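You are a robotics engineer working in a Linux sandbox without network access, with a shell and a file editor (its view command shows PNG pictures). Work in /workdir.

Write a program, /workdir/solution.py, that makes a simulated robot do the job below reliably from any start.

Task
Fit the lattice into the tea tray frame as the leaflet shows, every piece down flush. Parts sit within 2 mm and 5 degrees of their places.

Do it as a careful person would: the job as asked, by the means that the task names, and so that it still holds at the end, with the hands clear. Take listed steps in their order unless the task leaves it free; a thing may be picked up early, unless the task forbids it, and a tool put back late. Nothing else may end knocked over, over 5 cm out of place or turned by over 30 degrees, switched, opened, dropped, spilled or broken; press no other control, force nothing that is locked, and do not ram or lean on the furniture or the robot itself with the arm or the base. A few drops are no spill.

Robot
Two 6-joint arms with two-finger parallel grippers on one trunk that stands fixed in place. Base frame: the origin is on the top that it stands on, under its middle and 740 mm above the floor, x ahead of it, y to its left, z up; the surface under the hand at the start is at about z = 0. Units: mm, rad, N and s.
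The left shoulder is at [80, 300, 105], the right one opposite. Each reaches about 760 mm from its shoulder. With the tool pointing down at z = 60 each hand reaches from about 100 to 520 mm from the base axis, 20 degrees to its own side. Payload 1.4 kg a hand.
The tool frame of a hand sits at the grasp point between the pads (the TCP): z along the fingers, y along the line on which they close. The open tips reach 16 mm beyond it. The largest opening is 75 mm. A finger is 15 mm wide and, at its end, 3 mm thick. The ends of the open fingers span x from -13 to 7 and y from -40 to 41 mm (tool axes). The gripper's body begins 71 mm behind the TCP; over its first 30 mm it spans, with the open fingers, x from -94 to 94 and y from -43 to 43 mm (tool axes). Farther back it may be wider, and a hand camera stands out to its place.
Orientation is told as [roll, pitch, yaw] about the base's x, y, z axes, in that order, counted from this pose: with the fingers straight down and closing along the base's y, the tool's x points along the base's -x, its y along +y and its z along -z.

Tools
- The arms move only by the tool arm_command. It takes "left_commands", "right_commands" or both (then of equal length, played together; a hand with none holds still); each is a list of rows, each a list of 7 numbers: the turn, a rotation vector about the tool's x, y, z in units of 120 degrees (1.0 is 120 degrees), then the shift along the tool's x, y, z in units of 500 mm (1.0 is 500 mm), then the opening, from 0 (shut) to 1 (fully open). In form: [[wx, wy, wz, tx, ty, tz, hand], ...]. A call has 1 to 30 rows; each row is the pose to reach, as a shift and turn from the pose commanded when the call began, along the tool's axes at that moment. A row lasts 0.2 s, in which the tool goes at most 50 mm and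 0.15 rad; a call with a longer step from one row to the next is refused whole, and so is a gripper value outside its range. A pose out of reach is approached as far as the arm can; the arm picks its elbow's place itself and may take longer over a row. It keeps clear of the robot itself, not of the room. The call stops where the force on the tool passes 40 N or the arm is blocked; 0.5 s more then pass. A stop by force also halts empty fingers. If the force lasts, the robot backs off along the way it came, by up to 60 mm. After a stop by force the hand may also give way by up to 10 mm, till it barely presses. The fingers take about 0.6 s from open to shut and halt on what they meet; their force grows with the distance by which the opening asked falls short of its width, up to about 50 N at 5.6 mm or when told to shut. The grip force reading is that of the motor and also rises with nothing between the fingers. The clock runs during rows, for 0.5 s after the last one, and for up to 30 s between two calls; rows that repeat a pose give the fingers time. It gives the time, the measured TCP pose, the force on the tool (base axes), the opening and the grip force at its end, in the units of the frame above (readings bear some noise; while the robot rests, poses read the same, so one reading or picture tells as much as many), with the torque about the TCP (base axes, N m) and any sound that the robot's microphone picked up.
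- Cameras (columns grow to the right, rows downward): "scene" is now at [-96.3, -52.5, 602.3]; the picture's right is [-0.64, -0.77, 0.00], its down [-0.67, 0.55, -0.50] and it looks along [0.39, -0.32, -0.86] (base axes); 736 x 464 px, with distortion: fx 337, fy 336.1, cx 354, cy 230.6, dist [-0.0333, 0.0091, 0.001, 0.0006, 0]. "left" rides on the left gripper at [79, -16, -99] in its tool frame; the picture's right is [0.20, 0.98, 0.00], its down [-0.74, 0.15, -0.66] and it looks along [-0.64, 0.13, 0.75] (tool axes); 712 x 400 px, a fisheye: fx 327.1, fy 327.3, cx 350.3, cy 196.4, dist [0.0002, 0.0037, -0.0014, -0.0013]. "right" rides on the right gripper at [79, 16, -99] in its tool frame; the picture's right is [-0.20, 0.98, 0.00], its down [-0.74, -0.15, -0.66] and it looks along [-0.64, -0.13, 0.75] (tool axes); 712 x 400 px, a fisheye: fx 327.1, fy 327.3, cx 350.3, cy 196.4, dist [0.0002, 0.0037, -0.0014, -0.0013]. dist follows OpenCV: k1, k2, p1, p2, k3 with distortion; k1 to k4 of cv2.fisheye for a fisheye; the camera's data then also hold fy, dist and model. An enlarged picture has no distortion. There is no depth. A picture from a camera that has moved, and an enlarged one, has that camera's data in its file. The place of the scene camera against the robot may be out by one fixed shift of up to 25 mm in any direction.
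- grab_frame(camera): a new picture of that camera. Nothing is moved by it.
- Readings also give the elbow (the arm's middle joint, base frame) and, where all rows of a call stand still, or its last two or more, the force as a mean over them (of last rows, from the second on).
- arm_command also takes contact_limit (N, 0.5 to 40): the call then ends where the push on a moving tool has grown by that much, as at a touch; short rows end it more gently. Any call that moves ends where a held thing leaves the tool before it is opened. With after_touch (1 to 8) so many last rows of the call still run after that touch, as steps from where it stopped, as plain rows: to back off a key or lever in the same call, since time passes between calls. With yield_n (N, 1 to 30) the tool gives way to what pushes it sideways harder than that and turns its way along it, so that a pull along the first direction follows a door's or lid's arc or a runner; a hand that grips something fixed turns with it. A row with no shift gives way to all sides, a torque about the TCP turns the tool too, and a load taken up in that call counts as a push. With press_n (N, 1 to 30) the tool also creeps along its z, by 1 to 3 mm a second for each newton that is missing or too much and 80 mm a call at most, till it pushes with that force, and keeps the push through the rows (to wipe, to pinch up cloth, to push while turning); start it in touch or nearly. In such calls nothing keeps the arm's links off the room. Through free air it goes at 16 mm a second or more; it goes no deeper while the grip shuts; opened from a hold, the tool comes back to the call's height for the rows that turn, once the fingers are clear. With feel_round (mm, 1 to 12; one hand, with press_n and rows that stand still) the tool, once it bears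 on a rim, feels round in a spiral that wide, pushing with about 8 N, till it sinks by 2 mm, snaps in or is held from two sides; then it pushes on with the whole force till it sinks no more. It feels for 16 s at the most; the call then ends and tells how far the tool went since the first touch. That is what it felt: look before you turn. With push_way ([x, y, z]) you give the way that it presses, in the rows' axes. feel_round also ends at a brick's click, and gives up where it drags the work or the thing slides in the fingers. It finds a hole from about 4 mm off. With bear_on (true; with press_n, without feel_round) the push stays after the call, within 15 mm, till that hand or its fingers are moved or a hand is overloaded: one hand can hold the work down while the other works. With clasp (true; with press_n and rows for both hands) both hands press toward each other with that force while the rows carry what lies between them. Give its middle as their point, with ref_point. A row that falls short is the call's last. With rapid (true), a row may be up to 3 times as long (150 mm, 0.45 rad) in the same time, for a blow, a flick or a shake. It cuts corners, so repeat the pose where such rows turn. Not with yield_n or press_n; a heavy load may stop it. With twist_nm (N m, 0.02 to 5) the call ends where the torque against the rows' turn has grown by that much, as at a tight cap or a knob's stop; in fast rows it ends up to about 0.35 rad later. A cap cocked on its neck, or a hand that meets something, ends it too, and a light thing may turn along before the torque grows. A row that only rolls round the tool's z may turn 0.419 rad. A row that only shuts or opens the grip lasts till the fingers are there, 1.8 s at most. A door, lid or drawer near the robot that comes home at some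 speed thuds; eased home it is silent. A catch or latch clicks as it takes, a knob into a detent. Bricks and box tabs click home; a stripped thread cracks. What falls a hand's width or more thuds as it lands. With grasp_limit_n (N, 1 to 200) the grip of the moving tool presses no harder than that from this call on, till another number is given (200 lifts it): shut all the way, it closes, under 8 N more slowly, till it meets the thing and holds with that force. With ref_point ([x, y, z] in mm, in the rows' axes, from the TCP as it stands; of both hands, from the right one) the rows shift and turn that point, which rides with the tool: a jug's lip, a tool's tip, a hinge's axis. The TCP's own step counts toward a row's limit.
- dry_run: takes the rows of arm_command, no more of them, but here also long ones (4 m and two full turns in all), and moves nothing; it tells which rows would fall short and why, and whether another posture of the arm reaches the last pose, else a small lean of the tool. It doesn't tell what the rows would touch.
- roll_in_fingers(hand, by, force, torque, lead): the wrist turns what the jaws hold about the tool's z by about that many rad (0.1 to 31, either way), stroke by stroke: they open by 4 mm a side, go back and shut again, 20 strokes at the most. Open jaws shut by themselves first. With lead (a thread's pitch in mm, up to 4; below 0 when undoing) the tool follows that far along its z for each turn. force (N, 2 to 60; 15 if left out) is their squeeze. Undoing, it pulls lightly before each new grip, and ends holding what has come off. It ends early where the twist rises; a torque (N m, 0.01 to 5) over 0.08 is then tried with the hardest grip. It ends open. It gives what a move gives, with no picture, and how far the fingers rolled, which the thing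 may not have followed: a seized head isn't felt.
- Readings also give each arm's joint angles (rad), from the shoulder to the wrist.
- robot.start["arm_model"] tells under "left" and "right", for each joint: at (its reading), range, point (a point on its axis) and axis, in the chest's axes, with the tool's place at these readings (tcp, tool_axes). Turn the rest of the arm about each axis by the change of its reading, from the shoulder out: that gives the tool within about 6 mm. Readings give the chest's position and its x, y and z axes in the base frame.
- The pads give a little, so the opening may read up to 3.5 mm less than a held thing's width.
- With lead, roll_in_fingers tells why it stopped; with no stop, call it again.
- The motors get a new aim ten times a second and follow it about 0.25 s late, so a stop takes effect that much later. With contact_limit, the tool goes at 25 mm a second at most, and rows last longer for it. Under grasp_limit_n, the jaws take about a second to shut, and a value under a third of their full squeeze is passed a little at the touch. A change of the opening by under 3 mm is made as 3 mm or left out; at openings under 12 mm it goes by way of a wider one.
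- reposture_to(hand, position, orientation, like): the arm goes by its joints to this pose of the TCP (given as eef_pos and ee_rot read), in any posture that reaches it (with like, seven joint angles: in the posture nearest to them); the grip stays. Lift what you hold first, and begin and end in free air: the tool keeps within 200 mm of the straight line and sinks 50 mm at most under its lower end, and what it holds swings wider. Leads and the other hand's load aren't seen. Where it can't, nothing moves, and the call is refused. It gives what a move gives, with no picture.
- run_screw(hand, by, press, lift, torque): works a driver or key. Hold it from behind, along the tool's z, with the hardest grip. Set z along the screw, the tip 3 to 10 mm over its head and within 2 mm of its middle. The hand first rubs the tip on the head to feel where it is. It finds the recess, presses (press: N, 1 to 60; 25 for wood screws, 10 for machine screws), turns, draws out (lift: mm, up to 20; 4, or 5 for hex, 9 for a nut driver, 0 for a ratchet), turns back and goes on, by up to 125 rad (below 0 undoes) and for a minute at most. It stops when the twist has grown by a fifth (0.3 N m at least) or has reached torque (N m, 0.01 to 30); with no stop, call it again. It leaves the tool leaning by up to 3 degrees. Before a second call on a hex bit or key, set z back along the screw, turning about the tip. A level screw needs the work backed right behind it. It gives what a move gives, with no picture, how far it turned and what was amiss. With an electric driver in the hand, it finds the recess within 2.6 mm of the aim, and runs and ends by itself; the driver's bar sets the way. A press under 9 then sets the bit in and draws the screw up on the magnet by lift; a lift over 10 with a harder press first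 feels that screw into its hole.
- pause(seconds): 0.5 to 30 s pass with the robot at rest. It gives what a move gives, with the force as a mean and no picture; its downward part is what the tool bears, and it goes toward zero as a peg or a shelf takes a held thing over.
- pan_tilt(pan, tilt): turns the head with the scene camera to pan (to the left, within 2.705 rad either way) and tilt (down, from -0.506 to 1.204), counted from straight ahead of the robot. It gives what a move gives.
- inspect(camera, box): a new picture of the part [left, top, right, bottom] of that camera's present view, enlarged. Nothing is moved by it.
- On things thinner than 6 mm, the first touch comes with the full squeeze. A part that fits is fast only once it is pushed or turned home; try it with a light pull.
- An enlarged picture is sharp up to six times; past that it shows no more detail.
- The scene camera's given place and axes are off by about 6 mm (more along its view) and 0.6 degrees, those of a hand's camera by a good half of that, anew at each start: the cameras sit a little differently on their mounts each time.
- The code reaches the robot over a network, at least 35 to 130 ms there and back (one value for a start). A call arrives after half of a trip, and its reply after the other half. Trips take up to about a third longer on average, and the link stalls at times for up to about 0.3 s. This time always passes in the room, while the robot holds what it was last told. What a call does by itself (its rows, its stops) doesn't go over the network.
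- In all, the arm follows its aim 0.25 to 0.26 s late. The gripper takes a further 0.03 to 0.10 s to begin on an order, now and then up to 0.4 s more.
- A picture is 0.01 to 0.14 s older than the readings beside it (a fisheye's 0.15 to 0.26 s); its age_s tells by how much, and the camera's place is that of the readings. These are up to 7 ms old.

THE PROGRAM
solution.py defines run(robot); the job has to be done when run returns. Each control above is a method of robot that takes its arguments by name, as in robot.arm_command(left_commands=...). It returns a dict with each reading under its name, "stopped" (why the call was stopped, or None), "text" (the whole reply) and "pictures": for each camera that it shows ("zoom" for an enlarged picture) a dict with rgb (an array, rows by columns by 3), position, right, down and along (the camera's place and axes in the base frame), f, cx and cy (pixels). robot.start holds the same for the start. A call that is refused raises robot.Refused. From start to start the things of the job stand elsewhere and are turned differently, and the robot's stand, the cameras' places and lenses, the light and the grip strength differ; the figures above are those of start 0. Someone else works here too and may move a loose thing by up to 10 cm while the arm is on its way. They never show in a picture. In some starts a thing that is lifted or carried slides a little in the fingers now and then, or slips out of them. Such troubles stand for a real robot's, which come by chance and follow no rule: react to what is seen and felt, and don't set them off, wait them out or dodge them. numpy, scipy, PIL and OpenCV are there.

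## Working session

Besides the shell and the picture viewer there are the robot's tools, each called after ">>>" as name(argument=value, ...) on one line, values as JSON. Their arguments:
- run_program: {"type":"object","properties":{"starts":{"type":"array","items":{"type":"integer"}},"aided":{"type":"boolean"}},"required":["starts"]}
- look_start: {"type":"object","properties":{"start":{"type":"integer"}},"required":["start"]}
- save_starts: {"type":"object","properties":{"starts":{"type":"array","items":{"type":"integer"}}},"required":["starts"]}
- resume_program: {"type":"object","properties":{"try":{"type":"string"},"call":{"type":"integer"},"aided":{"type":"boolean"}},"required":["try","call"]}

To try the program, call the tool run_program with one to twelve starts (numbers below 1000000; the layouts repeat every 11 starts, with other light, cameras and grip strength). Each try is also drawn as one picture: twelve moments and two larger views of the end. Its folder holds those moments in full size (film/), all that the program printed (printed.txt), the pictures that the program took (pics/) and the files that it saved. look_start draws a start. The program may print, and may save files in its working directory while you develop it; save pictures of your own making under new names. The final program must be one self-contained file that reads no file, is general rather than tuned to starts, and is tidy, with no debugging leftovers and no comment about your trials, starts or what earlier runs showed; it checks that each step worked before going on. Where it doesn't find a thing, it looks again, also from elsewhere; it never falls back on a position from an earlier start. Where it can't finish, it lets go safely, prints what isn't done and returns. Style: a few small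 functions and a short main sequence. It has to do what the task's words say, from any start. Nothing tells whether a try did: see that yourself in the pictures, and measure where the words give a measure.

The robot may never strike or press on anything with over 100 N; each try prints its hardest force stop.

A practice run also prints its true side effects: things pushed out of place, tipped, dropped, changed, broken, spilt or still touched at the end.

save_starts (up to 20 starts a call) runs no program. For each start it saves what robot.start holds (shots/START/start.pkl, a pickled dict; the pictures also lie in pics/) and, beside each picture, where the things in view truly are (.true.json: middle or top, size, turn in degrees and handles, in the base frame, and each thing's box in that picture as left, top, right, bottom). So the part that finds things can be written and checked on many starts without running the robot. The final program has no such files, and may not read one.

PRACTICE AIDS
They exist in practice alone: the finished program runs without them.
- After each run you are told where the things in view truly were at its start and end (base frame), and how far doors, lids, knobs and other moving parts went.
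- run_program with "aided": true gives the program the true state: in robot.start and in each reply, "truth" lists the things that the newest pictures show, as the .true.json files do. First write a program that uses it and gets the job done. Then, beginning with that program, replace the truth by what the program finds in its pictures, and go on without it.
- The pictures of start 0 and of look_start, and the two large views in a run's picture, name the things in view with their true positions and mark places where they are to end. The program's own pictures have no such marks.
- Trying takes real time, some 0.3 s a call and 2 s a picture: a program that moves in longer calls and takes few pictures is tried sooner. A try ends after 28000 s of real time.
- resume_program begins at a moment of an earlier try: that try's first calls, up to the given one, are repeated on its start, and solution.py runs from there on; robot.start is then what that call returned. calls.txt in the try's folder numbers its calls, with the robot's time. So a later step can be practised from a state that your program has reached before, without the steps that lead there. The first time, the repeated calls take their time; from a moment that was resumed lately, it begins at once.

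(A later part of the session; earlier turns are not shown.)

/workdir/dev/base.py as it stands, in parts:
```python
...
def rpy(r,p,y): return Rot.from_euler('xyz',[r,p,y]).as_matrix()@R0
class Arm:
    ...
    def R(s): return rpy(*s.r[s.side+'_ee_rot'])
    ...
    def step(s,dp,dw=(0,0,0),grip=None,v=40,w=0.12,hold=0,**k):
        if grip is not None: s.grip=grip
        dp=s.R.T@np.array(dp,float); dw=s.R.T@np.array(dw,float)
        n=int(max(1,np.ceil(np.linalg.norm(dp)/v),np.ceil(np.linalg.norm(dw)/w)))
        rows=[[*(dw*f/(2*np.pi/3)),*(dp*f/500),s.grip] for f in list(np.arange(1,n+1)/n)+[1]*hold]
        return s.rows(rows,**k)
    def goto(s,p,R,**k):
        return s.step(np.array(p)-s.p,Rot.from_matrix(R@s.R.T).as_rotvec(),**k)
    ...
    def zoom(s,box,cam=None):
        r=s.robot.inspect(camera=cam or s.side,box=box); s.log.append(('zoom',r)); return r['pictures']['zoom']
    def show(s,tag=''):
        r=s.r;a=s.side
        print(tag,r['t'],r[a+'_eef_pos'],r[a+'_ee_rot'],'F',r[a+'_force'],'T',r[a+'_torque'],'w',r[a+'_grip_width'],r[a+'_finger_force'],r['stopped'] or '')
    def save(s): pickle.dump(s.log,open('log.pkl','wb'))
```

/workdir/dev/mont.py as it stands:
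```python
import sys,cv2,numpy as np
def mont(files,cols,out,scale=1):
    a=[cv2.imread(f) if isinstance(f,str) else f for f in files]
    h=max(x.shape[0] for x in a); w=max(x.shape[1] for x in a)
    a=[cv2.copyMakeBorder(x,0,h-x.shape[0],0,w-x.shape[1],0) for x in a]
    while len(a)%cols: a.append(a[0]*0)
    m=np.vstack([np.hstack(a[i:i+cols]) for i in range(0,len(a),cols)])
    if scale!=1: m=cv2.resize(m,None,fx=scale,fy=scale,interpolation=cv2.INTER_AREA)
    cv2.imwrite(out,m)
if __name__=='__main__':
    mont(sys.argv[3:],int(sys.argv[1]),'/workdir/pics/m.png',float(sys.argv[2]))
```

View /workdir/pics/m.png

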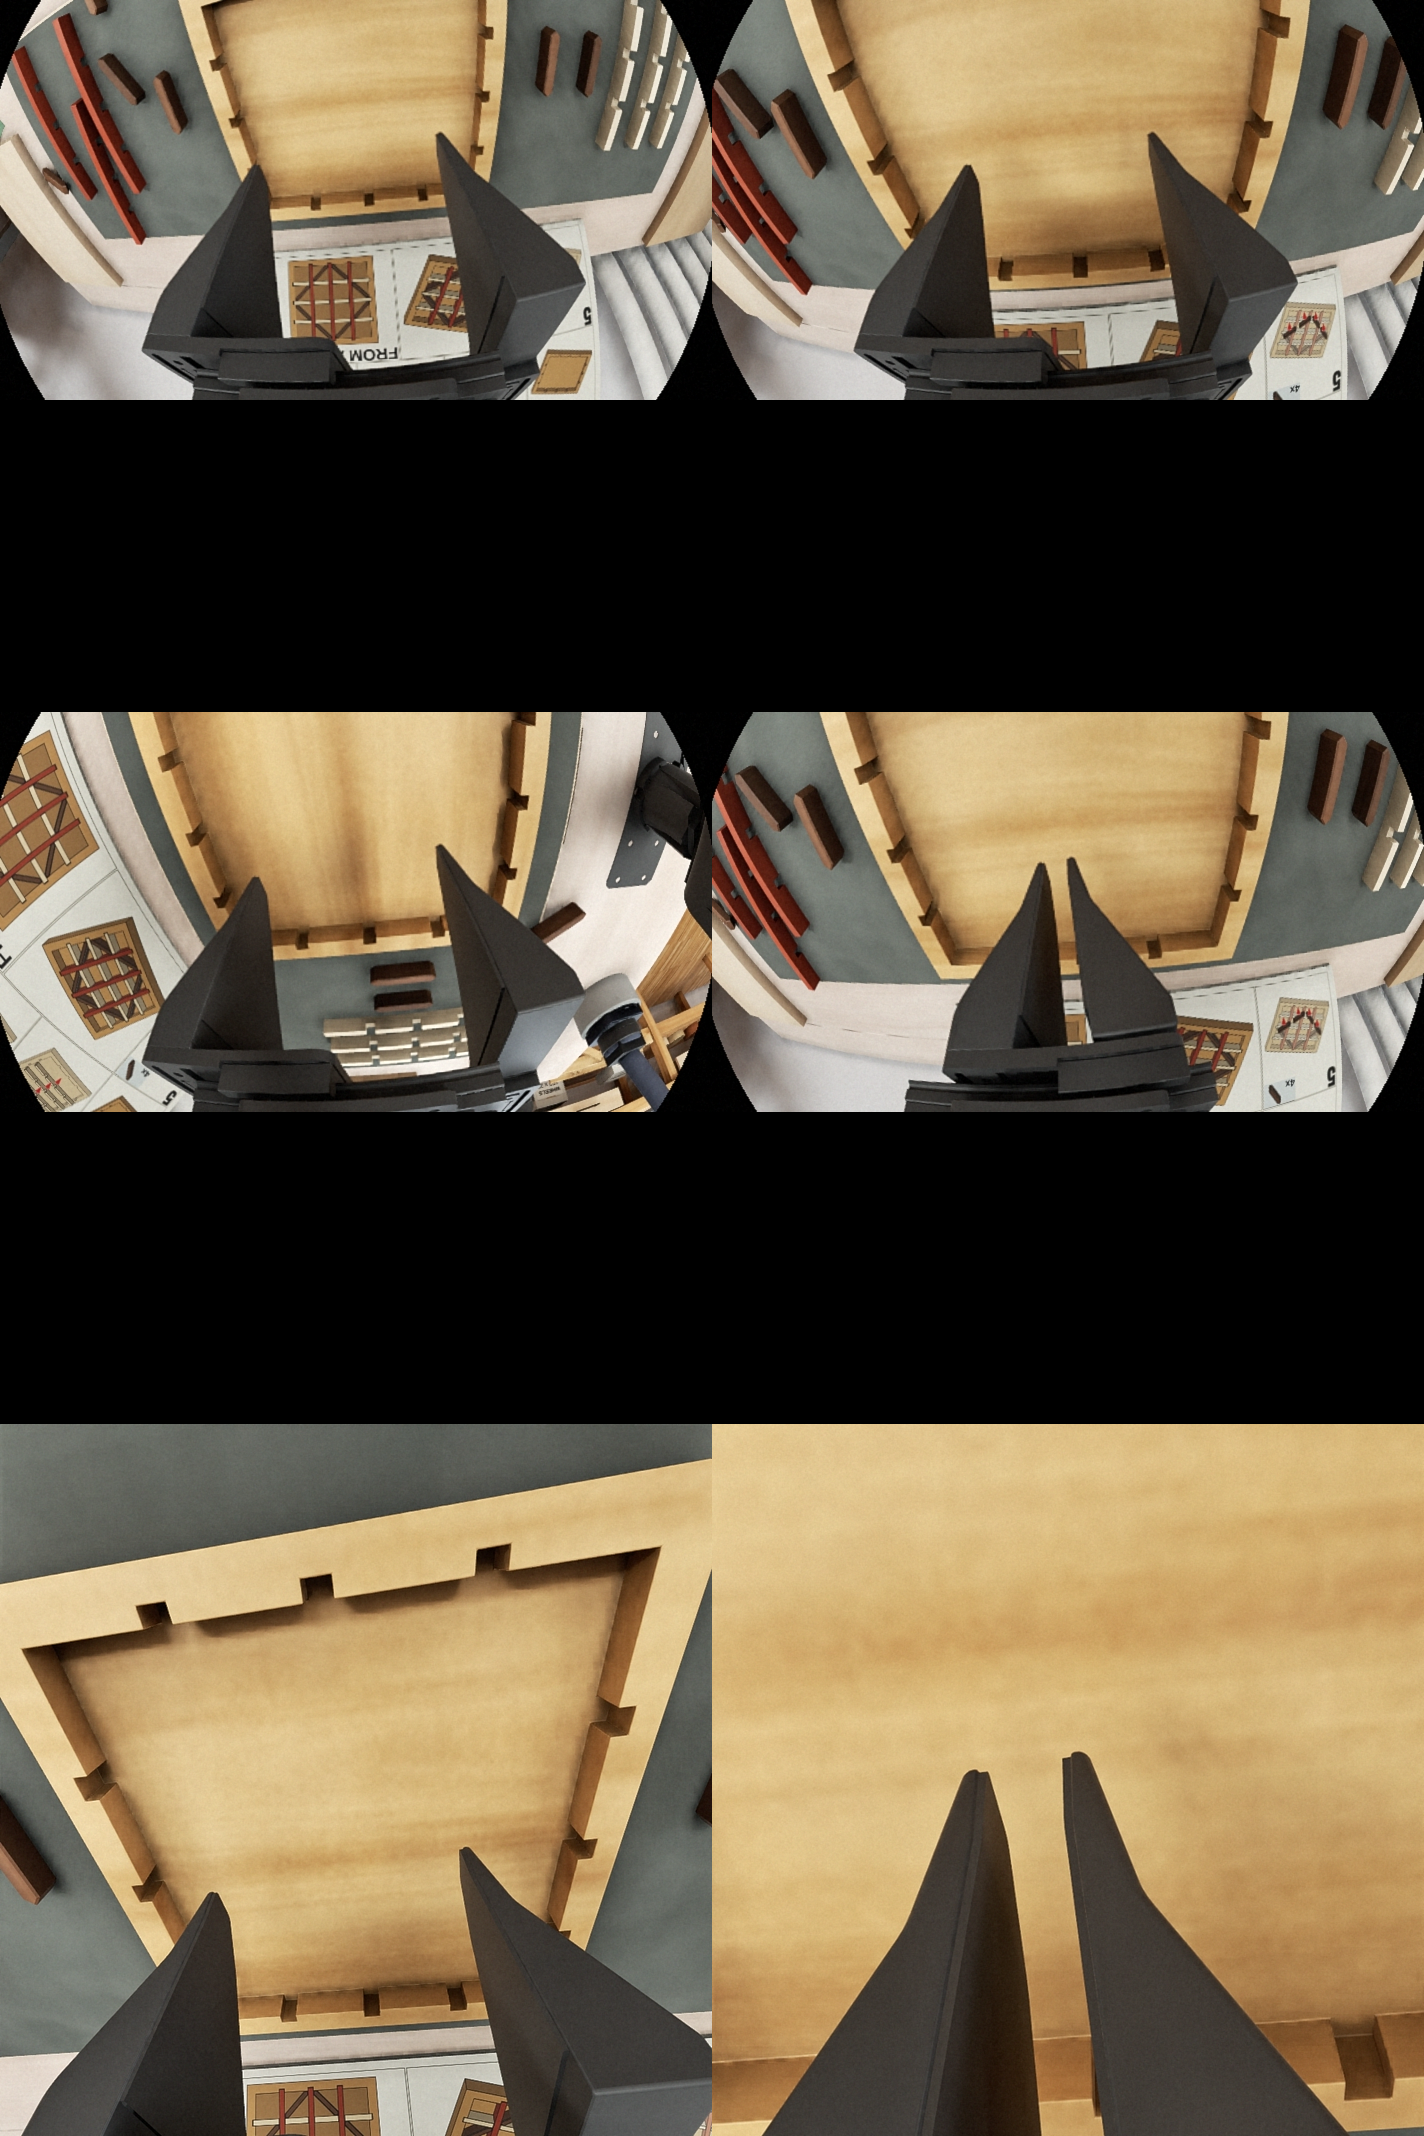

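```bash
cd /workdir
cat > dev/geo1.py <<'E'
import numpy as np, cv2, pickle
from scipy.optimize import least_squares
from scipy.spatial.transform import Rotation as Rot
from scipy.ndimage import map_coordinates
def project(pic,Xc):
    x,y,z=Xc.T
    if pic.get('model')=='fisheye':
        r=np.hypot(x,y)+1e-9; th=np.arctan2(r,z); k=pic['dist']; t2=th*th
        d=th*(1+t2*(k[0]+t2*(k[1]+t2*(k[2]+t2*k[3]))))/r
        return np.c_[pic['cx']+pic['f']*x*d,pic['cy']+pic['fy']*y*d]
    return np.c_[pic['cx']+pic['f']*x/z,pic['cy']+pic['f']*y/z]
def segs(g):
    A,B,D,W,P=g; S=[]
    pts=[(B,-B)]
    for k in (-1,0,1): pts+=[(B,k*P-W/2),(B+D,k*P-W/2),(B+D,k*P+W/2),(B,k*P+W/2)]
    pts.append((B,B))
    S=[(pts[i],pts[i+1]) for i in range(len(pts)-1)]+[((A,-A),(A,A))]
    S=np.array(S); out=[]
    for q in range(4):
        out.append(S); S=np.stack([-S[...,1],S[...,0]],-1)
    S=np.concatenate(out); return np.concatenate([S,np.zeros(S.shape[:2]+(1,))],-1)
G0=np.array([113.5,97.5,6,10,51.])
L=np.linalg.norm(np.diff(segs(G0),axis=1)[:,0],axis=1)
idx=np.concatenate([[i]*max(3,int(l/2)) for i,l in enumerate(L)]); fr=np.concatenate([np.linspace(1.5/l,1-1.5/l,max(3,int(l/2))) for l in L])
def pts(g):
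    S=segs(g); d=S[idx,1]-S[idx,0]
    return S[idx,0]+d*fr[:,None], d/np.linalg.norm(d,axis=1)[:,None]
def fit(pic,g=G0,free=False,centre=(320,-300,32),ranges=(40,25,15,8,5,3,3),x0=None):
    Rc=np.c_[pic['right'],pic['down'],pic['along']]; pc=np.array(pic['position'])-centre
    im=cv2.GaussianBlur(pic['rgb'].astype(np.float32),(0,0),0.7)
    x=np.r_[np.zeros(6) if x0 is None else x0,g[1:]]
    def cam(x): return Rot.from_rotvec(x[3:6]).as_matrix()@Rc, pc+x[:3]
    def uv(x,e=0):
        X,d=pts(np.r_[g[0],x[6:]]); R,p=cam(x); return project(pic,(X+e*d-p)@R)
    for rg in ranges:
        u=uv(x); t=uv(x,0.1)-u; t/=np.linalg.norm(t,axis=1)[:,None]; n=np.c_[-t[:,1],t[:,0]]
        s=np.arange(-rg-1,rg+1.01,0.25); P=u[:,None]+s[None,:,None]*n[:,None]
        pr=np.stack([map_coordinates(im[...,c],[P[...,1],P[...,0]],order=1,cval=np.nan) for c in range(3)],-1)
        gr=np.linalg.norm(pr[:,4:]-pr[:,:-4],axis=-1); ss=s[2:-2]
        ok=~np.isnan(gr).any(1); gr=np.nan_to_num(gr)
        k=(gr*np.exp(-0.5*(ss/rg)**2)).argmax(1); ii=np.arange(len(k))
        wz=np.exp(-0.5*((ss[None]-ss[k][:,None])/1.2)**2)*gr**2; off=(wz*ss).sum(1)/(wz.sum(1)+1e-9)
        mid=pr[:,len(s)//2-8:len(s)//2+9]
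        ok&=(gr[ii,k]>5)&(np.nanmax(np.nan_to_num(mid[...,0]-mid[...,2]),1)>40)
        tg=u+off[:,None]*n
        nf=10 if free and rg<=5 else 6
        f=lambda y:((uv(np.r_[y,x[nf:]])-tg)*n).sum(1)[ok]
        r=least_squares(f,x[:nf],loss='cauchy',f_scale=max(0.3,rg/8),x_scale=np.r_[1,1,1,.01,.01,.01,1,1,1,1][:nf]); x[:nf]=r.x
    return x,np.median(abs(r.fun)),ok.sum(),uv(x),ok
if __name__=='__main__':
    log=pickle.load(open('/workdir/runs/004_start1/log.pkl','rb'))
    np.set_printoptions(precision=2,suppress=True,linewidth=150)
    out=[]
    for l in log:
        if l[0] in('pic','zoom'):
            pic=list(l[1]['pictures'].values())[0]
            x,m,n,u,ok=fit(pic,free=True)
            print(l[0],pic['position'],x[:3],np.degrees(x[3:6]),x[6:],round(m,2),n)
            im=pic['rgb'][...,::-1].copy()
            for q,o in zip(u,ok): cv2.circle(im,tuple(np.round(q).astype(int)),1,(0,255,0) if o else (0,0,255),-1)
            out.append(im)
    from mont import mont
    mont([o for o in out if o.shape[0]==400][:12],3,'/workdir/pics/m.png',0.66)
E
cd dev; python3 geo1.py
```

```text
pic [ 210.3 -282.8  260. ] [ 27.08   3.4  -12.25] [-3.27  4.43  2.09] [97.66  5.67  8.85 50.72] 0.16 270
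pic [ 214.5 -283.6  270.9] [  2.36 -13.88 -19.16] [-0.43 -0.45  4.55] [98.49  5.48  8.64 55.25] 0.11 291
pic [ 209.9 -283.1  200.2] [ 3.24 -6.08 -3.46] [-0.74 -0.28  4.28] [97.44  5.95  9.48 51.02] 0.11 509
zoom [ 209.9 -283.1  200.2] [   2.54  462.38 -189.71] [-67.34 -40.44  46.65] [97.5  6.  10.  51. ] nan 0
zoom [ 209.9 -283.1  200.2] [15.43 -5.9  -1.64] [-0.65  3.96  4.25] [97.33  5.93  9.61 51.56] 0.11 415
pic [ 240.7 -282.9  160.1] [-15.54  -5.16  -3.19] [-0.81 -0.19  4.51] [ 97.54 124.58   6.4   54.9 ] 0.07 294
pic [ 251.6 -343.5  200.8] [18.85  3.64 -1.65] [-2.14  4.57  2.67] [98.05  5.85  8.12 50.92] 0.34 322
pic [ 302.1 -376.8  200.2] [  2.56  16.85 -12.29] [-0.65  0.11  4.31] [98.61  5.43  6.21 47.61] 0.09 335
pic [ 274.4 -232.3  200.5] [-3.23 -4.45 -4.31] [-0.98 -0.1   4.38] [97.49  5.88  9.41 51.02] 0.11 573
pic [ 335.2 -220.3  200.2] [-15.73 -11.98 -15.74] [-1.04  0.15  4.5 ] [98.58  5.31  8.5  55.16] 0.1 333
pic [ 285.3 -219.7  160. ] [-7.22  0.1  -5.09] [-1.03  0.17  4.24] [97.52  5.91  9.48 50.97] 0.12 490
pic [ 170.6 -133.7  260. ] [ 3.06 -5.81 -4.33] [-0.98 -0.86  4.51] [97.51  5.77  9.35 50.95] 0.11 808
pic [ 170.3 -433.5  260.2] [ 3.24 -4.74 -2.79] [-0.26  0.05  4.36] [97.47  5.83  9.27 50.97] 0.11 778
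pic [ 302.7 -393.1  159. ] [15.73 -0.91 -7.49] [-1.03  4.47  3.6 ] [98.54  5.54  6.7  52.16] 0.32 297
pic [ 240.3 -285.1  180.9] [ -4.29   5.17 -12.85] [-2.05 -3.29  2.1 ] [98.3   5.75  9.04 49.86] 0.39 389
zoom [ 240.3 -285.1  180.9] [ 202.21 -194.46 -148.54] [-208.96  -99.9  -134.09] [ 113.04    3.63   -2.44 -118.07] 0.76 128
numpy/_core/fromnumeric.py:3860: RuntimeWarning: Mean of empty slice.
  return _methods._mean(a, axis=axis, dtype=dtype,
numpy/_core/_methods.py:144: RuntimeWarning: invalid value encountered in scalar divide
  ret = ret.dtype.type(ret / rcount)
```

View /workdir/pics/m.png

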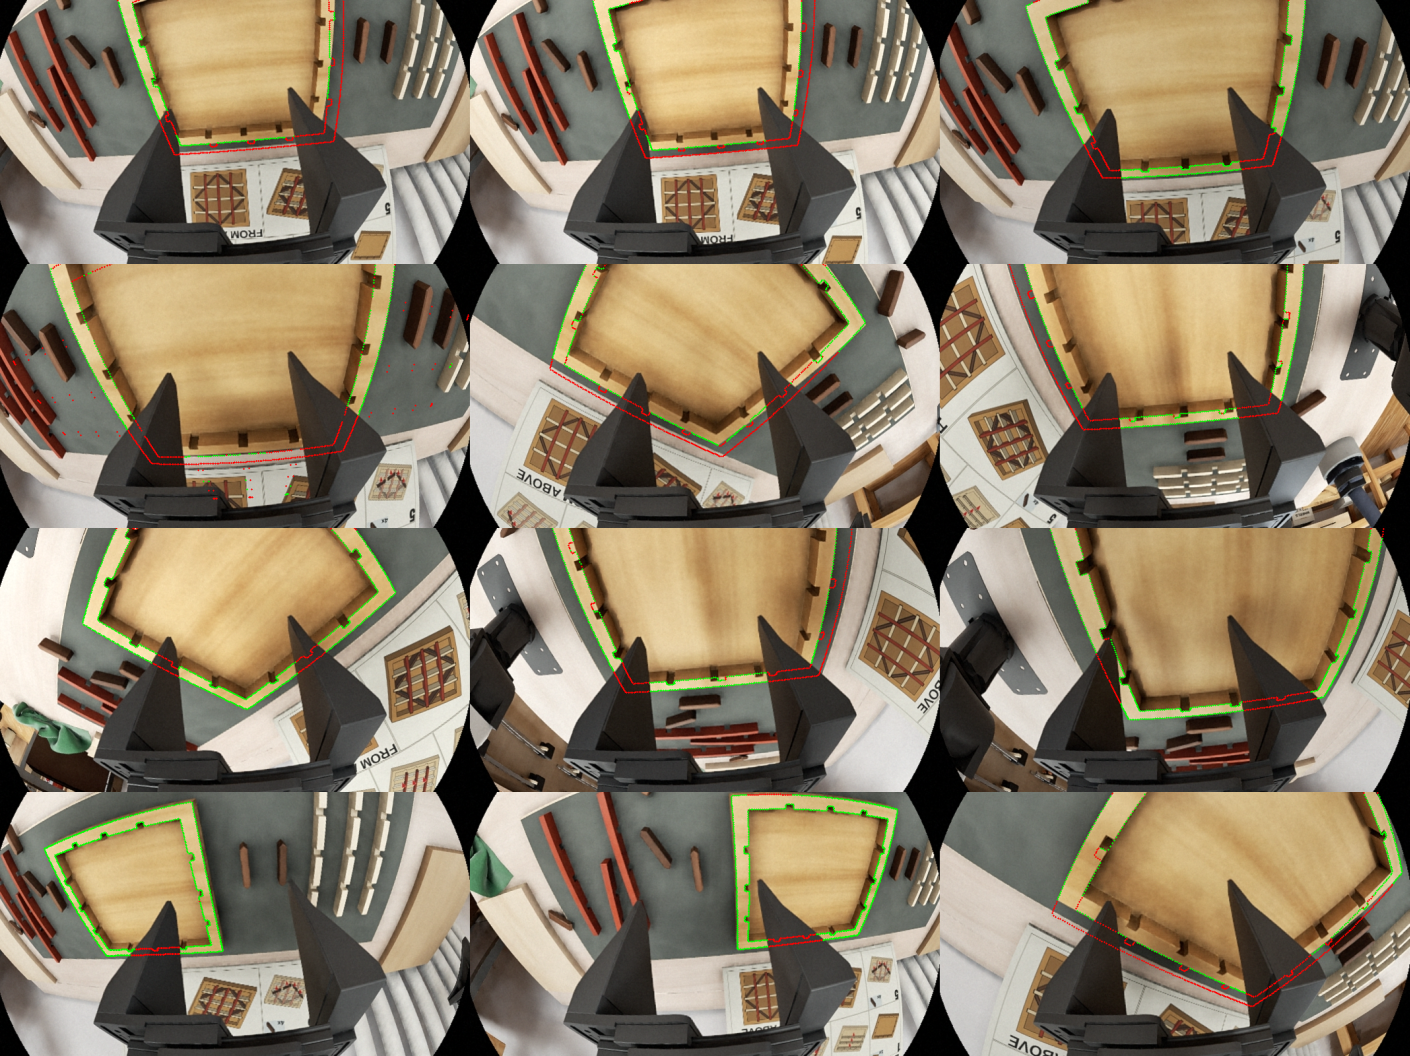

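```bash
cd /workdir
cat > solution.py <<'E'
import sys,time; sys.path.insert(0,'/workdir/dev')
from base import *
def run(robot):
    sys.stdout=open('out.txt','w')
    a=Arm(robot); t0=time.time()
    E=Rot.from_rotvec(np.radians([0.9,0.3,-4.3])).as_matrix()
    def go(p,y,n=2,pt=0,**k):
        for i in range(n): a.goto(np.array(p)+[-2,1.5,3.5],E@rpy(0,pt,y),**k)
        a.show(str(p))
    # reach
    for p in ([152,-300,20],[142,-377,20],[145,-296,25],[160,-300,20],[170,-300,20],[67,-463,20],[353,-714,20],[84,-121,20],[390,-40,30],[361,42,30]):
        for y in (0,0.8,-0.8,1.57,-1.57):
            d=a.R.T@(np.array(p)-a.p); w=Rot.from_matrix(a.R.T@rpy(0,0,y)).as_rotvec()
            r=robot.dry_run(right_commands=[[*map(float,w/2.0944),*map(float,d/500),0.4]])
            print(p,y,r['text'][:400].replace('\n',' | '))
    go([295,-140,100],0,1)
    go([295,-140,60],0,grip=0.4); a.pic(); a.zoom([270,30,430,190])
    go([295,-120,60],1.57); a.pic(); a.zoom([250,0,450,200])
    go([280,-70,70],1.57); a.pic();a.zoom([250,0,450,200])
    go([280,-50,60],0); a.pic()
    go([280+25,-50,33],0); a.pic()
    a.step([0,0,0],grip=0,hold=2); a.show('grip'); a.pic()
    a.step([0,0,50]); a.show('lift'); a.pic(); a.zoom([156,0,556,224])
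    go([320,-300+25,100],1.57); a.pic(); 
    go([320,-300+25,60],1.57); a.pic(); a.zoom([156,0,556,224]); a.zoom([250,0,450,200])
    go([305,-50,100],0)
    go([305,-50,33],0,grip=0); a.step([0,0,0],grip=0.4,hold=2); a.step([0,0,60])
    go([280,-530,80],-1.57); a.pic(); a.zoom([250,0,450,200])
    # touch the floor of the tray, then push its wall
    go([400,-300,70],0,grip=0)
    a.step([0,0,-50],contact_limit=4,v=5); a.show('touch'); print(a.r['text'])
    a.step([0,0,6]); a.show()
    for i in range(12):
        a.step([1.5,0,0]); a.show('push')
    a.pic()
    a.step([-10,0,40]); a.pic()
    a.save()
E
```

```text
(no output)
```

>>> run_program(starts=[1])

```text
start 1: the program ran to its end; ended at 62 s after 111 calls; force stops 0; side effects: none; picture: runs/005_start1/film.png
truly, at the start (base frame, mm): tea tray frame middle [320.0, -300.0, 21.0], turned -90.0 degrees; maple lattice strip middle [280.0, 40.0, 18.0], turned 0.0 degrees; maple lattice strip middle [280.0, -5.0, 18.0], turned 0.0 degrees; maple lattice strip middle [280.0, -50.0, 18.0], turned 0.0 degrees; padauk lattice strip middle [280.0, -550.0, 18.0], turned 0.0 degrees; padauk lattice strip middle [365.0, -590.0, 18.0], turned -9.0 degrees; padauk lattice strip middle [280.0, -640.0, 18.0], turned 0.0 degrees; walnut diagonal middle [145.0, -93.0, 14.0], turned -30.0 degrees; walnut diagonal middle [151.0, -178.0, 15.0], turned -161.0 degrees; walnut diagonal middle [259.0, -503.0, 18.0], turned 23.0 degrees; walnut diagonal middle [166.0, -503.0, 18.0], turned 8.0 degrees; walnut diagonal middle [295.0, -95.0, 18.0], turned 0.0 degrees; walnut diagonal middle [295.0, -140.0, 18.0], turned 0.0 degrees; walnut diagonal middle [353.0, -714.0, 10.0], turned -122.0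 degrees; walnut diagonal middle [295.0, -460.0, 18.0], turned 0.0 degrees; mdf backing board middle [430.0, 250.0, 9.0], turned -90.0 degrees
truly, at the end (base frame, mm): tea tray frame middle [320.0, -300.0, 21.0], turned -90.0 degrees; maple lattice strip middle [280.0, 40.0, 18.0], turned 0.0 degrees; maple lattice strip middle [280.0, -5.0, 18.0], turned 0.0 degrees; maple lattice strip middle [279.0, -52.0, 18.0], turned 0.0 degrees; padauk lattice strip middle [280.0, -550.0, 18.0], turned 0.0 degrees; padauk lattice strip middle [365.0, -590.0, 18.0], turned -9.0 degrees; padauk lattice strip middle [280.0, -640.0, 18.0], turned 0.0 degrees; walnut diagonal middle [145.0, -93.0, 14.0], turned -30.0 degrees; walnut diagonal middle [151.0, -178.0, 15.0], turned -161.0 degrees; walnut diagonal middle [259.0, -503.0, 18.0], turned 23.0 degrees; walnut diagonal middle [166.0, -503.0, 18.0], turned 8.0 degrees; walnut diagonal middle [295.0, -95.0, 18.0], turned 0.0 degrees; walnut diagonal middle [295.0, -140.0, 18.0], turned 0.0 degrees; walnut diagonal middle [353.0, -714.0, 10.0], turned -122.0 degrees; walnut diagonal middle [295.0, -460.0, 18.0], turned 0.0 degrees; mdf backing board middle [430.0, 250.0, 9.0], turned -90.0 degrees
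```

```bash
cd /workdir/runs/005_start1; head -50 out.txt | cut -c1-230 | awk '!/./||1' | sed 's/right hand//' | awk '{k=$0; sub(/^\[[^]]*\] [-0-9.]* /,"",k); if(k!=p) print; else print $1,$2,$3,$4,"same"; p=k}' ; tail -n +51 out.txt | grep -v '^left\|^chest\|^head' | cut -c1-200; ls pics | grep png | tr '\n' ' '
```

```text
[152, -300, 20] 0  would fall short: row 1 (row 1: the arm would meet the robot's body; short by 68.0 mm and 0.0 rad; no clear posture reaches the last pose from here; it does with the tool turned by [-0.367, 0.367, 0.0]
[152, -300, 20] 0.8  would fall short: row 1 (row 1: the arm would meet the robot's body; short by 53.0 mm and 0.157 rad; no clear posture reaches the last pose from here; it does with the tool turned by [0.0, 0.524, 0.0
[152, -300, 20] -0.8  would fall short: row 1 (row 1: the arm would meet the robot's body; short by 10.0 mm and 0.035 rad; no clear posture reaches the last pose from here; it does with the tool turned by [0.0, 0.262, 0.
[152, -300, 20] 1.57  would fall short: row 1 (row 1: the arm would meet the robot's body; short by 41.0 mm and 0.227 rad; no clear posture reaches the last pose from here)
[152, -300, 20] -1.57  would fall short: row 1 (row 1: the arm would meet the robot's body; short by 42.0 mm and 0.244 rad; no clear posture reaches the last pose from here)
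[142, -377, 20] 0  would fall short: row 1 (row 1: the arm would meet the robot's body; short by 71.0 mm and 0.0 rad; no clear posture reaches the last pose from here; it does with the tool turned by [0.192, 0.192, 0.0] 
[142, -377, 20] 0.8  would fall short: row 1 (row 1: the arm would meet the robot's body; short by 31.0 mm and 0.087 rad; no clear posture reaches the last pose from here; it does with the tool turned by [0.175, 0.192, 0
[142, -377, 20] -0.8  would fall short: row 1 (row 1: the arm would meet the robot's body; short by 46.0 mm and 0.122 rad; no clear posture reaches the last pose from here; it does with the tool turned by [-0.367, 0.384,
[142, -377, 20] 1.57  would fall short: row 1 (row 1: the arm would meet the robot's body; short by 44.0 mm and 0.227 rad; no clear posture reaches the last pose from here)
[142, -377, 20] -1.57  would fall short: row 1 (row 1: the arm would meet the robot's body; short by 18.0 mm and 0.087 rad; no clear posture reaches the last pose from here)
[145, -296, 25] 0  would fall short: row 1 (row 1: the arm would meet the robot's body; short by 71.0 mm and 0.0 rad; no clear posture reaches the last pose from here; it does with the tool turned by [-0.367, 0.367, 0.0]
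[145, -296, 25] 0.8  would fall short: row 1 (row 1: the arm would meet the robot's body; short by 62.0 mm and 0.192 rad; no clear posture reaches the last pose from here; it does with the tool turned by [0.0, 0.524, 0.0
[145, -296, 25] -0.8  would fall short: row 1 (row 1: the arm would meet the robot's body; short by 18.0 mm and 0.052 rad; no clear posture reaches the last pose from here; it does with the tool turned by [0.192, 0.175, 
[145, -296, 25] 1.57  would fall short: row 1 (row 1: the arm would meet the robot's body; short by 47.0 mm and 0.279 rad; no clear posture reaches the last pose from here)
[145, -296, 25] -1.57  would fall short: row 1 (row 1: the arm would meet the robot's body; short by 47.0 mm and 0.262 rad; no clear posture reaches the last pose from here)
[160, -300, 20] 0  would fall short: row 1 (row 1: the arm would meet the robot's body; short by 61.0 mm and 0.0 rad; no clear posture reaches the last pose from here; it does with the tool turned by [-0.367, 0.367, 0.0]
[160, -300, 20] 0.8  would fall short: row 1 (row 1: the arm would meet the robot's body; short by 40.0 mm and 0.122 rad; no clear posture reaches the last pose from here; it does with the tool turned by [0.0, 0.262, 0.0
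[160, -300, 20] -0.8 every row is in reach
[160, -300, 20] 1.57  would fall short: row 1 (row 1: the arm would meet the robot's body; short by 32.0 mm and 0.192 rad; no clear posture reaches the last pose from here; it does with the tool turned by [0.0, 0.524, 0.
[160, -300, 20] -1.57  would fall short: row 1 (row 1: the arm would meet the robot's body; short by 33.0 mm and 0.192 rad; no clear posture reaches the last pose from here; it does with the tool turned by [0.0, 0.524, 0
[170, -300, 20] 0  would fall short: row 1 (row 1: the arm would meet the robot's body; short by 53.0 mm and 0.0 rad; no clear posture reaches the last pose from here; it does with the tool turned by [-0.367, 0.367, 0.0]
[170, -300, 20] 0.8  would fall short: row 1 (row 1: the arm would meet the robot's body; short by 19.0 mm and 0.07 rad; no clear posture reaches the last pose from here; it does with the tool turned by [0.0, 0.262, 0.0]
[170, -300, 20] -0.8 every row is in reach
[170, -300, 20] 1.57  would fall short: row 1 (row 1: the arm would meet the robot's body; short by 21.0 mm and 0.14 rad; no clear posture reaches the last pose from here; it does with the tool turned by [-0.367, 0.367, 
[170, -300, 20] -1.57  would fall short: row 1 (row 1: the arm would meet the robot's body; short by 24.0 mm and 0.14 rad; no clear posture reaches the last pose from here; it does with the tool turned by [0.0, 0.524, 0.
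[67, -463, 20] 0  would fall short: row 1 (row 1: the arm would meet the robot's body; short by 38.0 mm and 0.0 rad; no clear posture reaches the last pose from here; it does with the tool turned by [0.192, 0.192, 0.0] r
[67, -463, 20] 0.8  would fall short: row 1 (row 1: the arm would meet the robot's body; short by 67.0 mm and 0.14 rad; no clear posture reaches the last pose from here; it does with the tool turned by [0.367, 0.384, 0.0
[67, -463, 20] -0.8  would fall short: row 1 (row 1: the arm would meet the robot's body; short by 117.0 mm and 0.227 rad; another posture of the arm reaches the last pose)
[67, -463, 20] 1.57  would fall short: row 1 (row 1: the arm would meet the robot's body; short by 99.0 mm and 0.401 rad; no clear posture reaches the last pose from here)
[67, -463, 20] -1.57  would fall short: row 1 (row 1: the arm would meet the robot's body; short by 32.0 mm and 0.122 rad; another posture of the arm reaches the last pose)
[353, -714, 20] 0  would fall short: row 1 (row 1: joint 4 at its end (1 is at the shoulder); short by 41.0 mm and 0.0 rad; no clear posture reaches the last pose from here; it does with the tool turned by [-0.262, 0.0, 
[353, -714, 20] 0.8 every row is in reach
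[353, -714, 20] -0.8  would fall short: row 1 (row 1: joint 4 at its end (1 is at the shoulder); short by 68.0 mm and 0.122 rad; no clear posture reaches the last pose from here; it does with the tool turned by [-0.192, 
[353, -714, 20] 1.57  would fall short: row 1 (row 1: joint 6 at its end (1 is at the shoulder); short by 75.0 mm and 0.279 rad; no clear posture reaches the last pose from here)
[353, -714, 20] -1.57  would fall short: row 1 (row 1: joint 4 at its end (1 is at the shoulder); short by 60.0 mm and 0.209 rad; no clear posture reaches the last pose from here; it does with the tool turned by [0.0, -0
[84, -121, 20] 0 every row is in reach
[84, -121, 20] 0.8 same
[84, -121, 20] -0.8  would fall short: row 1 (row 1: the arm would meet the robot's body; short by 16.0 mm and 0.035 rad; no clear posture reaches the last pose from here; it does with the tool turned by [-0.175, 0.192, 
[84, -121, 20] 1.57 every row is in reach
[84, -121, 20] -1.57  would fall short: row 1 (row 1: joint 6 at its end (1 is at the shoulder); short by 76.0 mm and 0.314 rad; no clear posture reaches the last pose from here)
[390, -40, 30] 0 every row is in reach
[390, -40, 30] 0.8 same
[390, -40, 30] -0.8 same
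[390, -40, 30] 1.57 same
[390, -40, 30] -1.57  would fall short: row 1 (row 1: joint 6 at its end (1 is at the shoulder); short by 11.0 mm and 0.07 rad; no clear posture reaches the last pose from here; it does with the tool turned by [0.192, 0.
[361, 42, 30] 0 every row is in reach
[361, 42, 30] 0.8 same
[361, 42, 30] -0.8 same
[361, 42, 30] 1.57 same
[361, 42, 30] -1.57  would fall short: row 1 (row 1: joint 6 at its end (1 is at the shoulder); short by 44.0 mm and 0.192 rad; no clear posture reaches the last pose from here)
[295, -140, 100] 7.2 [294.1, -137.6, 104.2] [0.014, 0.009, -0.073] F [0.6, 1.0, 1.7] T [-0.02, 0.05, 0.06] w 75.0 0.0 
[295, -140, 60] 9.0 [292.0, -139.9, 62.7] [0.018, 0.003, -0.075] F [0.0, 0.2, 0.9] T [0.01, 0.01, -0.01] w 30.2 0.0 
[295, -120, 60] 13.5 [292.5, -118.2, 62.9] [0.005, -0.012, 1.498] F [-0.4, 1.6, -0.1] T [0.01, -0.01, -0.02] w 30.2 0.1 
[280, -70, 70] 15.6 [278.3, -68.7, 73.4] [0.005, -0.016, 1.499] F [-0.6, -1.8, -1.5] T [0.0, 0.02, 0.04] w 30.2 0.0 
[280, -50, 60] 20.1 [278.4, -48.4, 63.8] [0.016, 0.004, -0.078] F [4.0, 4.9, 0.8] T [-0.06, 0.0, -0.03] w 30.2 0.1 
[305, -50, 33] 21.8 [304.3, -47.1, 37.1] [0.018, 0.0, -0.072] F [-0.3, -0.2, 1.3] T [-0.04, 0.05, -0.01] w 30.2 0.1 
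grip 23.3 [304.5, -47.3, 37.5] [0.021, 0.004, -0.073] F [0.0, -0.3, -0.3] T [-0.02, -0.01, 0.01] w 7.9 50.9 
lift 24.4 [303.8, -46.8, 83.2] [0.016, 0.01, -0.071] F [-1.9, -1.0, -2.1] T [0.03, -0.08, 0.05] w 7.9 51.0 
[320, -275, 100] 28.9 [317.4, -273.8, 103.3] [0.007, -0.014, 1.496] F [2.3, 0.9, 0.6] T [-0.02, 0.04, -0.02] w 7.9 51.2 
[320, -275, 60] 30.7 [317.1, -273.7, 62.6] [0.005, -0.017, 1.494] F [-5.4, -1.1, -1.9] T [-0.03, -0.08, -0.07] w 7.9 51.7 
[305, -50, 100] 35.4 [303.3, -48.1, 102.6] [0.021, 0.006, -0.074] F [-0.4, -1.1, 0.4] T [0.01, -0.01, 0.02] w 7.9 51.2 
[305, -50, 33] 37.2 [303.5, -49.2, 37.5] [0.01, 0.007, -0.079] F [-2.9, -1.4, 1.9] T [-0.07, -0.04, -0.09] w 7.9 50.6 
[280, -530, 80] 43.9 [278.2, -528.1, 83.9] [-0.005, 0.016, -1.646] F [-0.6, 2.0, -0.5] T [0.0, -0.02, 0.01] w 29.9 0.0 
[400, -300, 70] 48.3 [399.0, -298.7, 72.8] [0.016, 0.007, -0.077] F [1.6, -0.2, 0.2] T [0.0, 0.03, 0.0] w 0.0 39.5 
touch 49.7 [397.4, -298.5, 64.1] [0.015, 0.009, -0.073] F [-1.4, 0.0, 0.3] T [0.01, -0.01, -0.01] w 0.0 40.1 stopped in row 4 (right hand): the force on the tool changed by as much as was asked; the c
t: 49.7
right_eef_pos: [397.4, -298.5, 64.1]
right_ee_rot: [0.015, 0.009, -0.073]
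right_force: [-1.4, 0.0, 0.3]
right_torque: [0.01, -0.01, -0.01]
right_grip_width: 0.0
right_finger_force: 40.1
right_joint angles: [-0.01, 0.447, 0.0, 1.52, 1.183, 1.555, 0.063]
right_elbow: [194.0, -300.9, 343.1]
right joints allow a turn about the tool's z of: [2.094, -2.094]
stopped in row 4 (right hand): the force on the tool changed by as much as was asked; the commanded pose now lies on the row's line, as far along as the tool got
 50.5 [398.0, -298.2, 69.6] [0.015, 0.01, -0.073] F [-0.3, -0.5, -1.4] T [0.02, -0.05, 0.04] w 0.0 39.0 
push 51.4 [399.9, -298.1, 70.7] [0.016, 0.005, -0.073] F [-6.7, -0.1, -2.5] T [-0.01, 0.01, 0.04] w 0.0 39.0 
push 52.2 [400.7, -298.3, 71.4] [0.016, 0.003, -0.073] F [-1.5, -0.4, -1.8] T [0.03, -0.02, -0.03] w 0.0 39.2 
push 53.0 [402.4, -298.4, 71.8] [0.016, 0.002, -0.073] F [-3.1, 0.2, -1.0] T [-0.03, -0.05, -0.01] w 0.0 39.6 
push 53.9 [404.3, -297.9, 71.2] [0.016, 0.002, -0.073] F [-2.9, -0.8, -0.3] T [0.0, 0.0, -0.01] w 0.0 38.8 
push 54.7 [405.8, -297.8, 71.2] [0.016, 0.002, -0.073] F [-3.8, -1.6, 0.3] T [-0.02, 0.04, 0.03] w 0.0 39.5 
push 55.5 [406.8, -297.7, 71.0] [0.016, 0.003, -0.073] F [-6.3, -0.8, -2.2] T [0.0, -0.05, 0.02] w 0.0 39.4 
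push 56.3 [408.7, -297.7, 70.9] [0.016, 0.003, -0.073] F [-7.0, -0.2, -2.0] T [0.0, -0.05, 0.03] w 0.0 39.4 
push 57.1 [410.8, -297.9, 71.6] [0.016, 0.002, -0.073] F [2.8, -1.1, 0.6] T [0.02, 0.01, 0.0] w 0.0 39.6 
push 57.9 [412.3, -298.3, 71.1] [0.016, 0.003, -0.073] F [-1.9, -1.3, -1.2] T [-0.04, 0.01, 0.0] w 0.0 39.0 
push 58.8 [413.4, -298.2, 71.7] [0.016, 0.003, -0.073] F [-3.0, -0.3, -1.2] T [0.0, -0.03, 0.01] w 0.0 39.2 
push 59.6 [414.8, -298.2, 71.2] [0.016, 0.002, -0.073] F [-2.4, -0.1, -1.0] T [0.01, -0.02, 0.0] w 0.0 39.4 
push 60.4 [416.1, -298.3, 71.5] [0.016, 0.002, -0.073] F [-1.5, -0.4, 0.2] T [0.0, -0.01, -0.04] w 0.0 39.4 
000_left.png 000_right.png 000_scene.png 055_right.png 056_zoom.png 060_right.png 061_zoom.png 064_right.png 065_zoom.png 069_right.png 072_right.png 074_right.png 077_right.png 078_zoom.png 081_right.png 085_right.png 086_zoom.png 087_zoom.png 098_right.png 099_zoom.png 119_right.png 121_right.png 
```

```bash
cd /workdir/runs/005_start1/pics; python3 ../../../dev/mont.py 3 0.7 056_zoom.png 061_zoom.png 065_zoom.png 086_zoom.png 087_zoom.png 099_zoom.png; grep -m1 "tool turned" ../out.txt
```

```text
[152, -300, 20] 0 right hand would fall short: row 1 (row 1: the arm would meet the robot's body; short by 68.0 mm and 0.0 rad; no clear posture reaches the last pose from here; it does with the tool turned by [-0.367, 0.367, 0.0] rad about the base axes)
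```

View /workdir/pics/m.png

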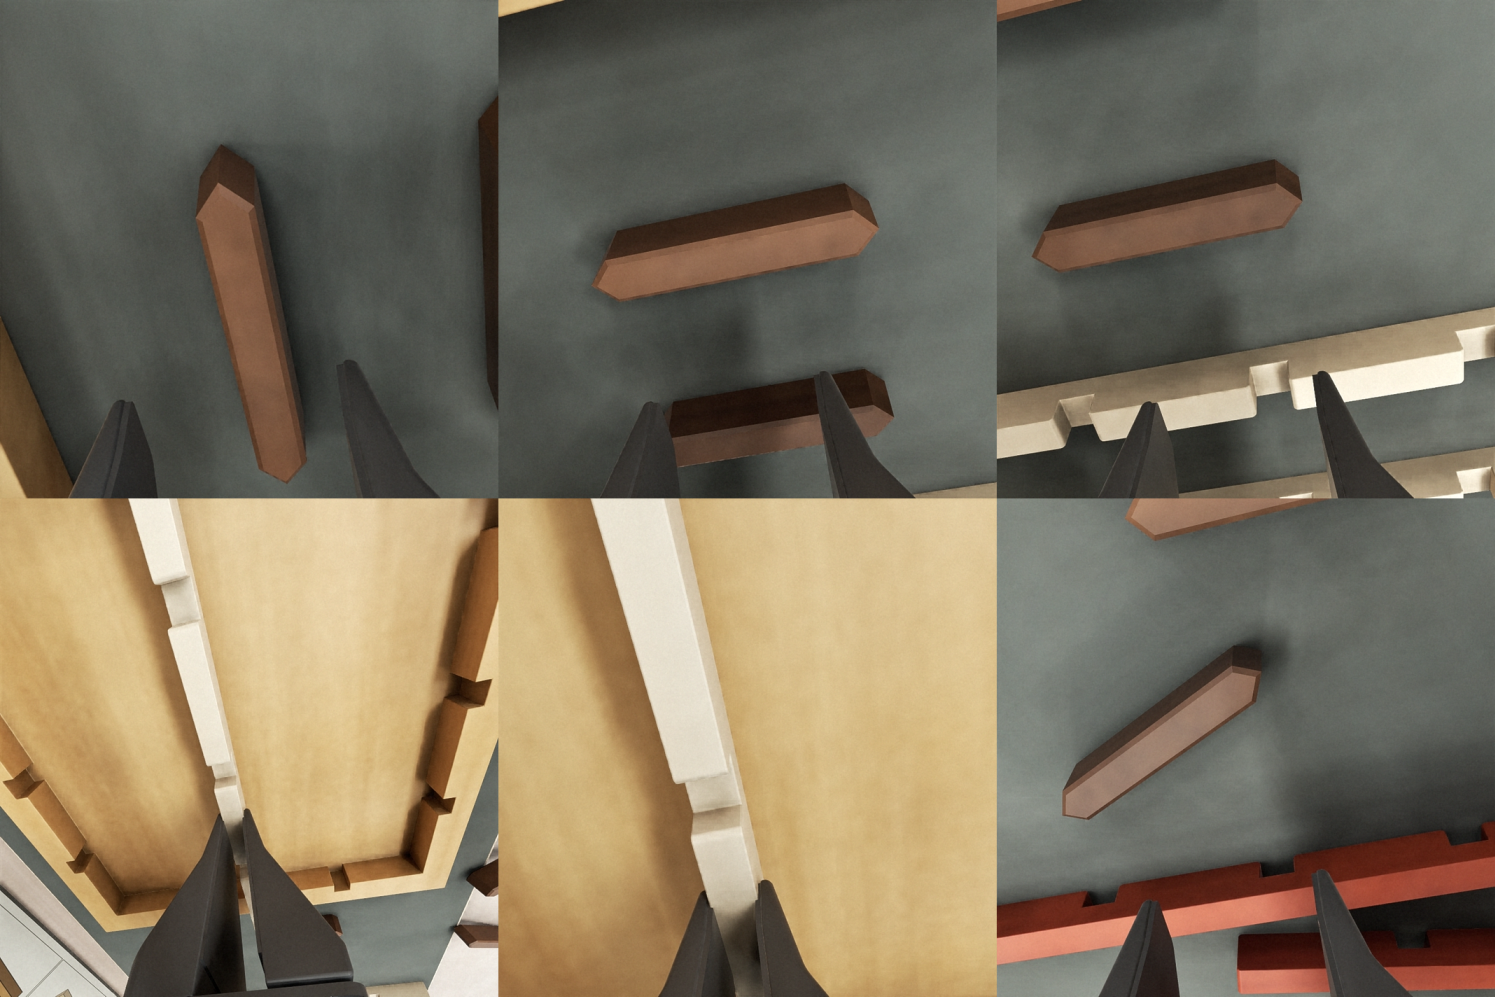

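```bash
cd /workdir/runs/005_start1/pics; python3 -c "
import cv2,sys; sys.path.insert(0,'/workdir/dev')
from mont import mont
def c(f,x,y,w,h,s): return cv2.resize(cv2.imread(f)[y:y+h,x:x+w],None,fx=s,fy=s,interpolation=cv2.INTER_CUBIC)
mont([c('065_zoom.png',320,480,160,120,3),c('087_zoom.png',220,360,160,120,3),c('099_zoom.png',320,590,160,120,3),c('099_zoom.png',90,530,160,120,3),c('056_zoom.png',240,195,160,120,3),c('061_zoom.png',420,240,160,120,3)],3,'/workdir/pics/m.png')
"
```

```text
(no output)
```

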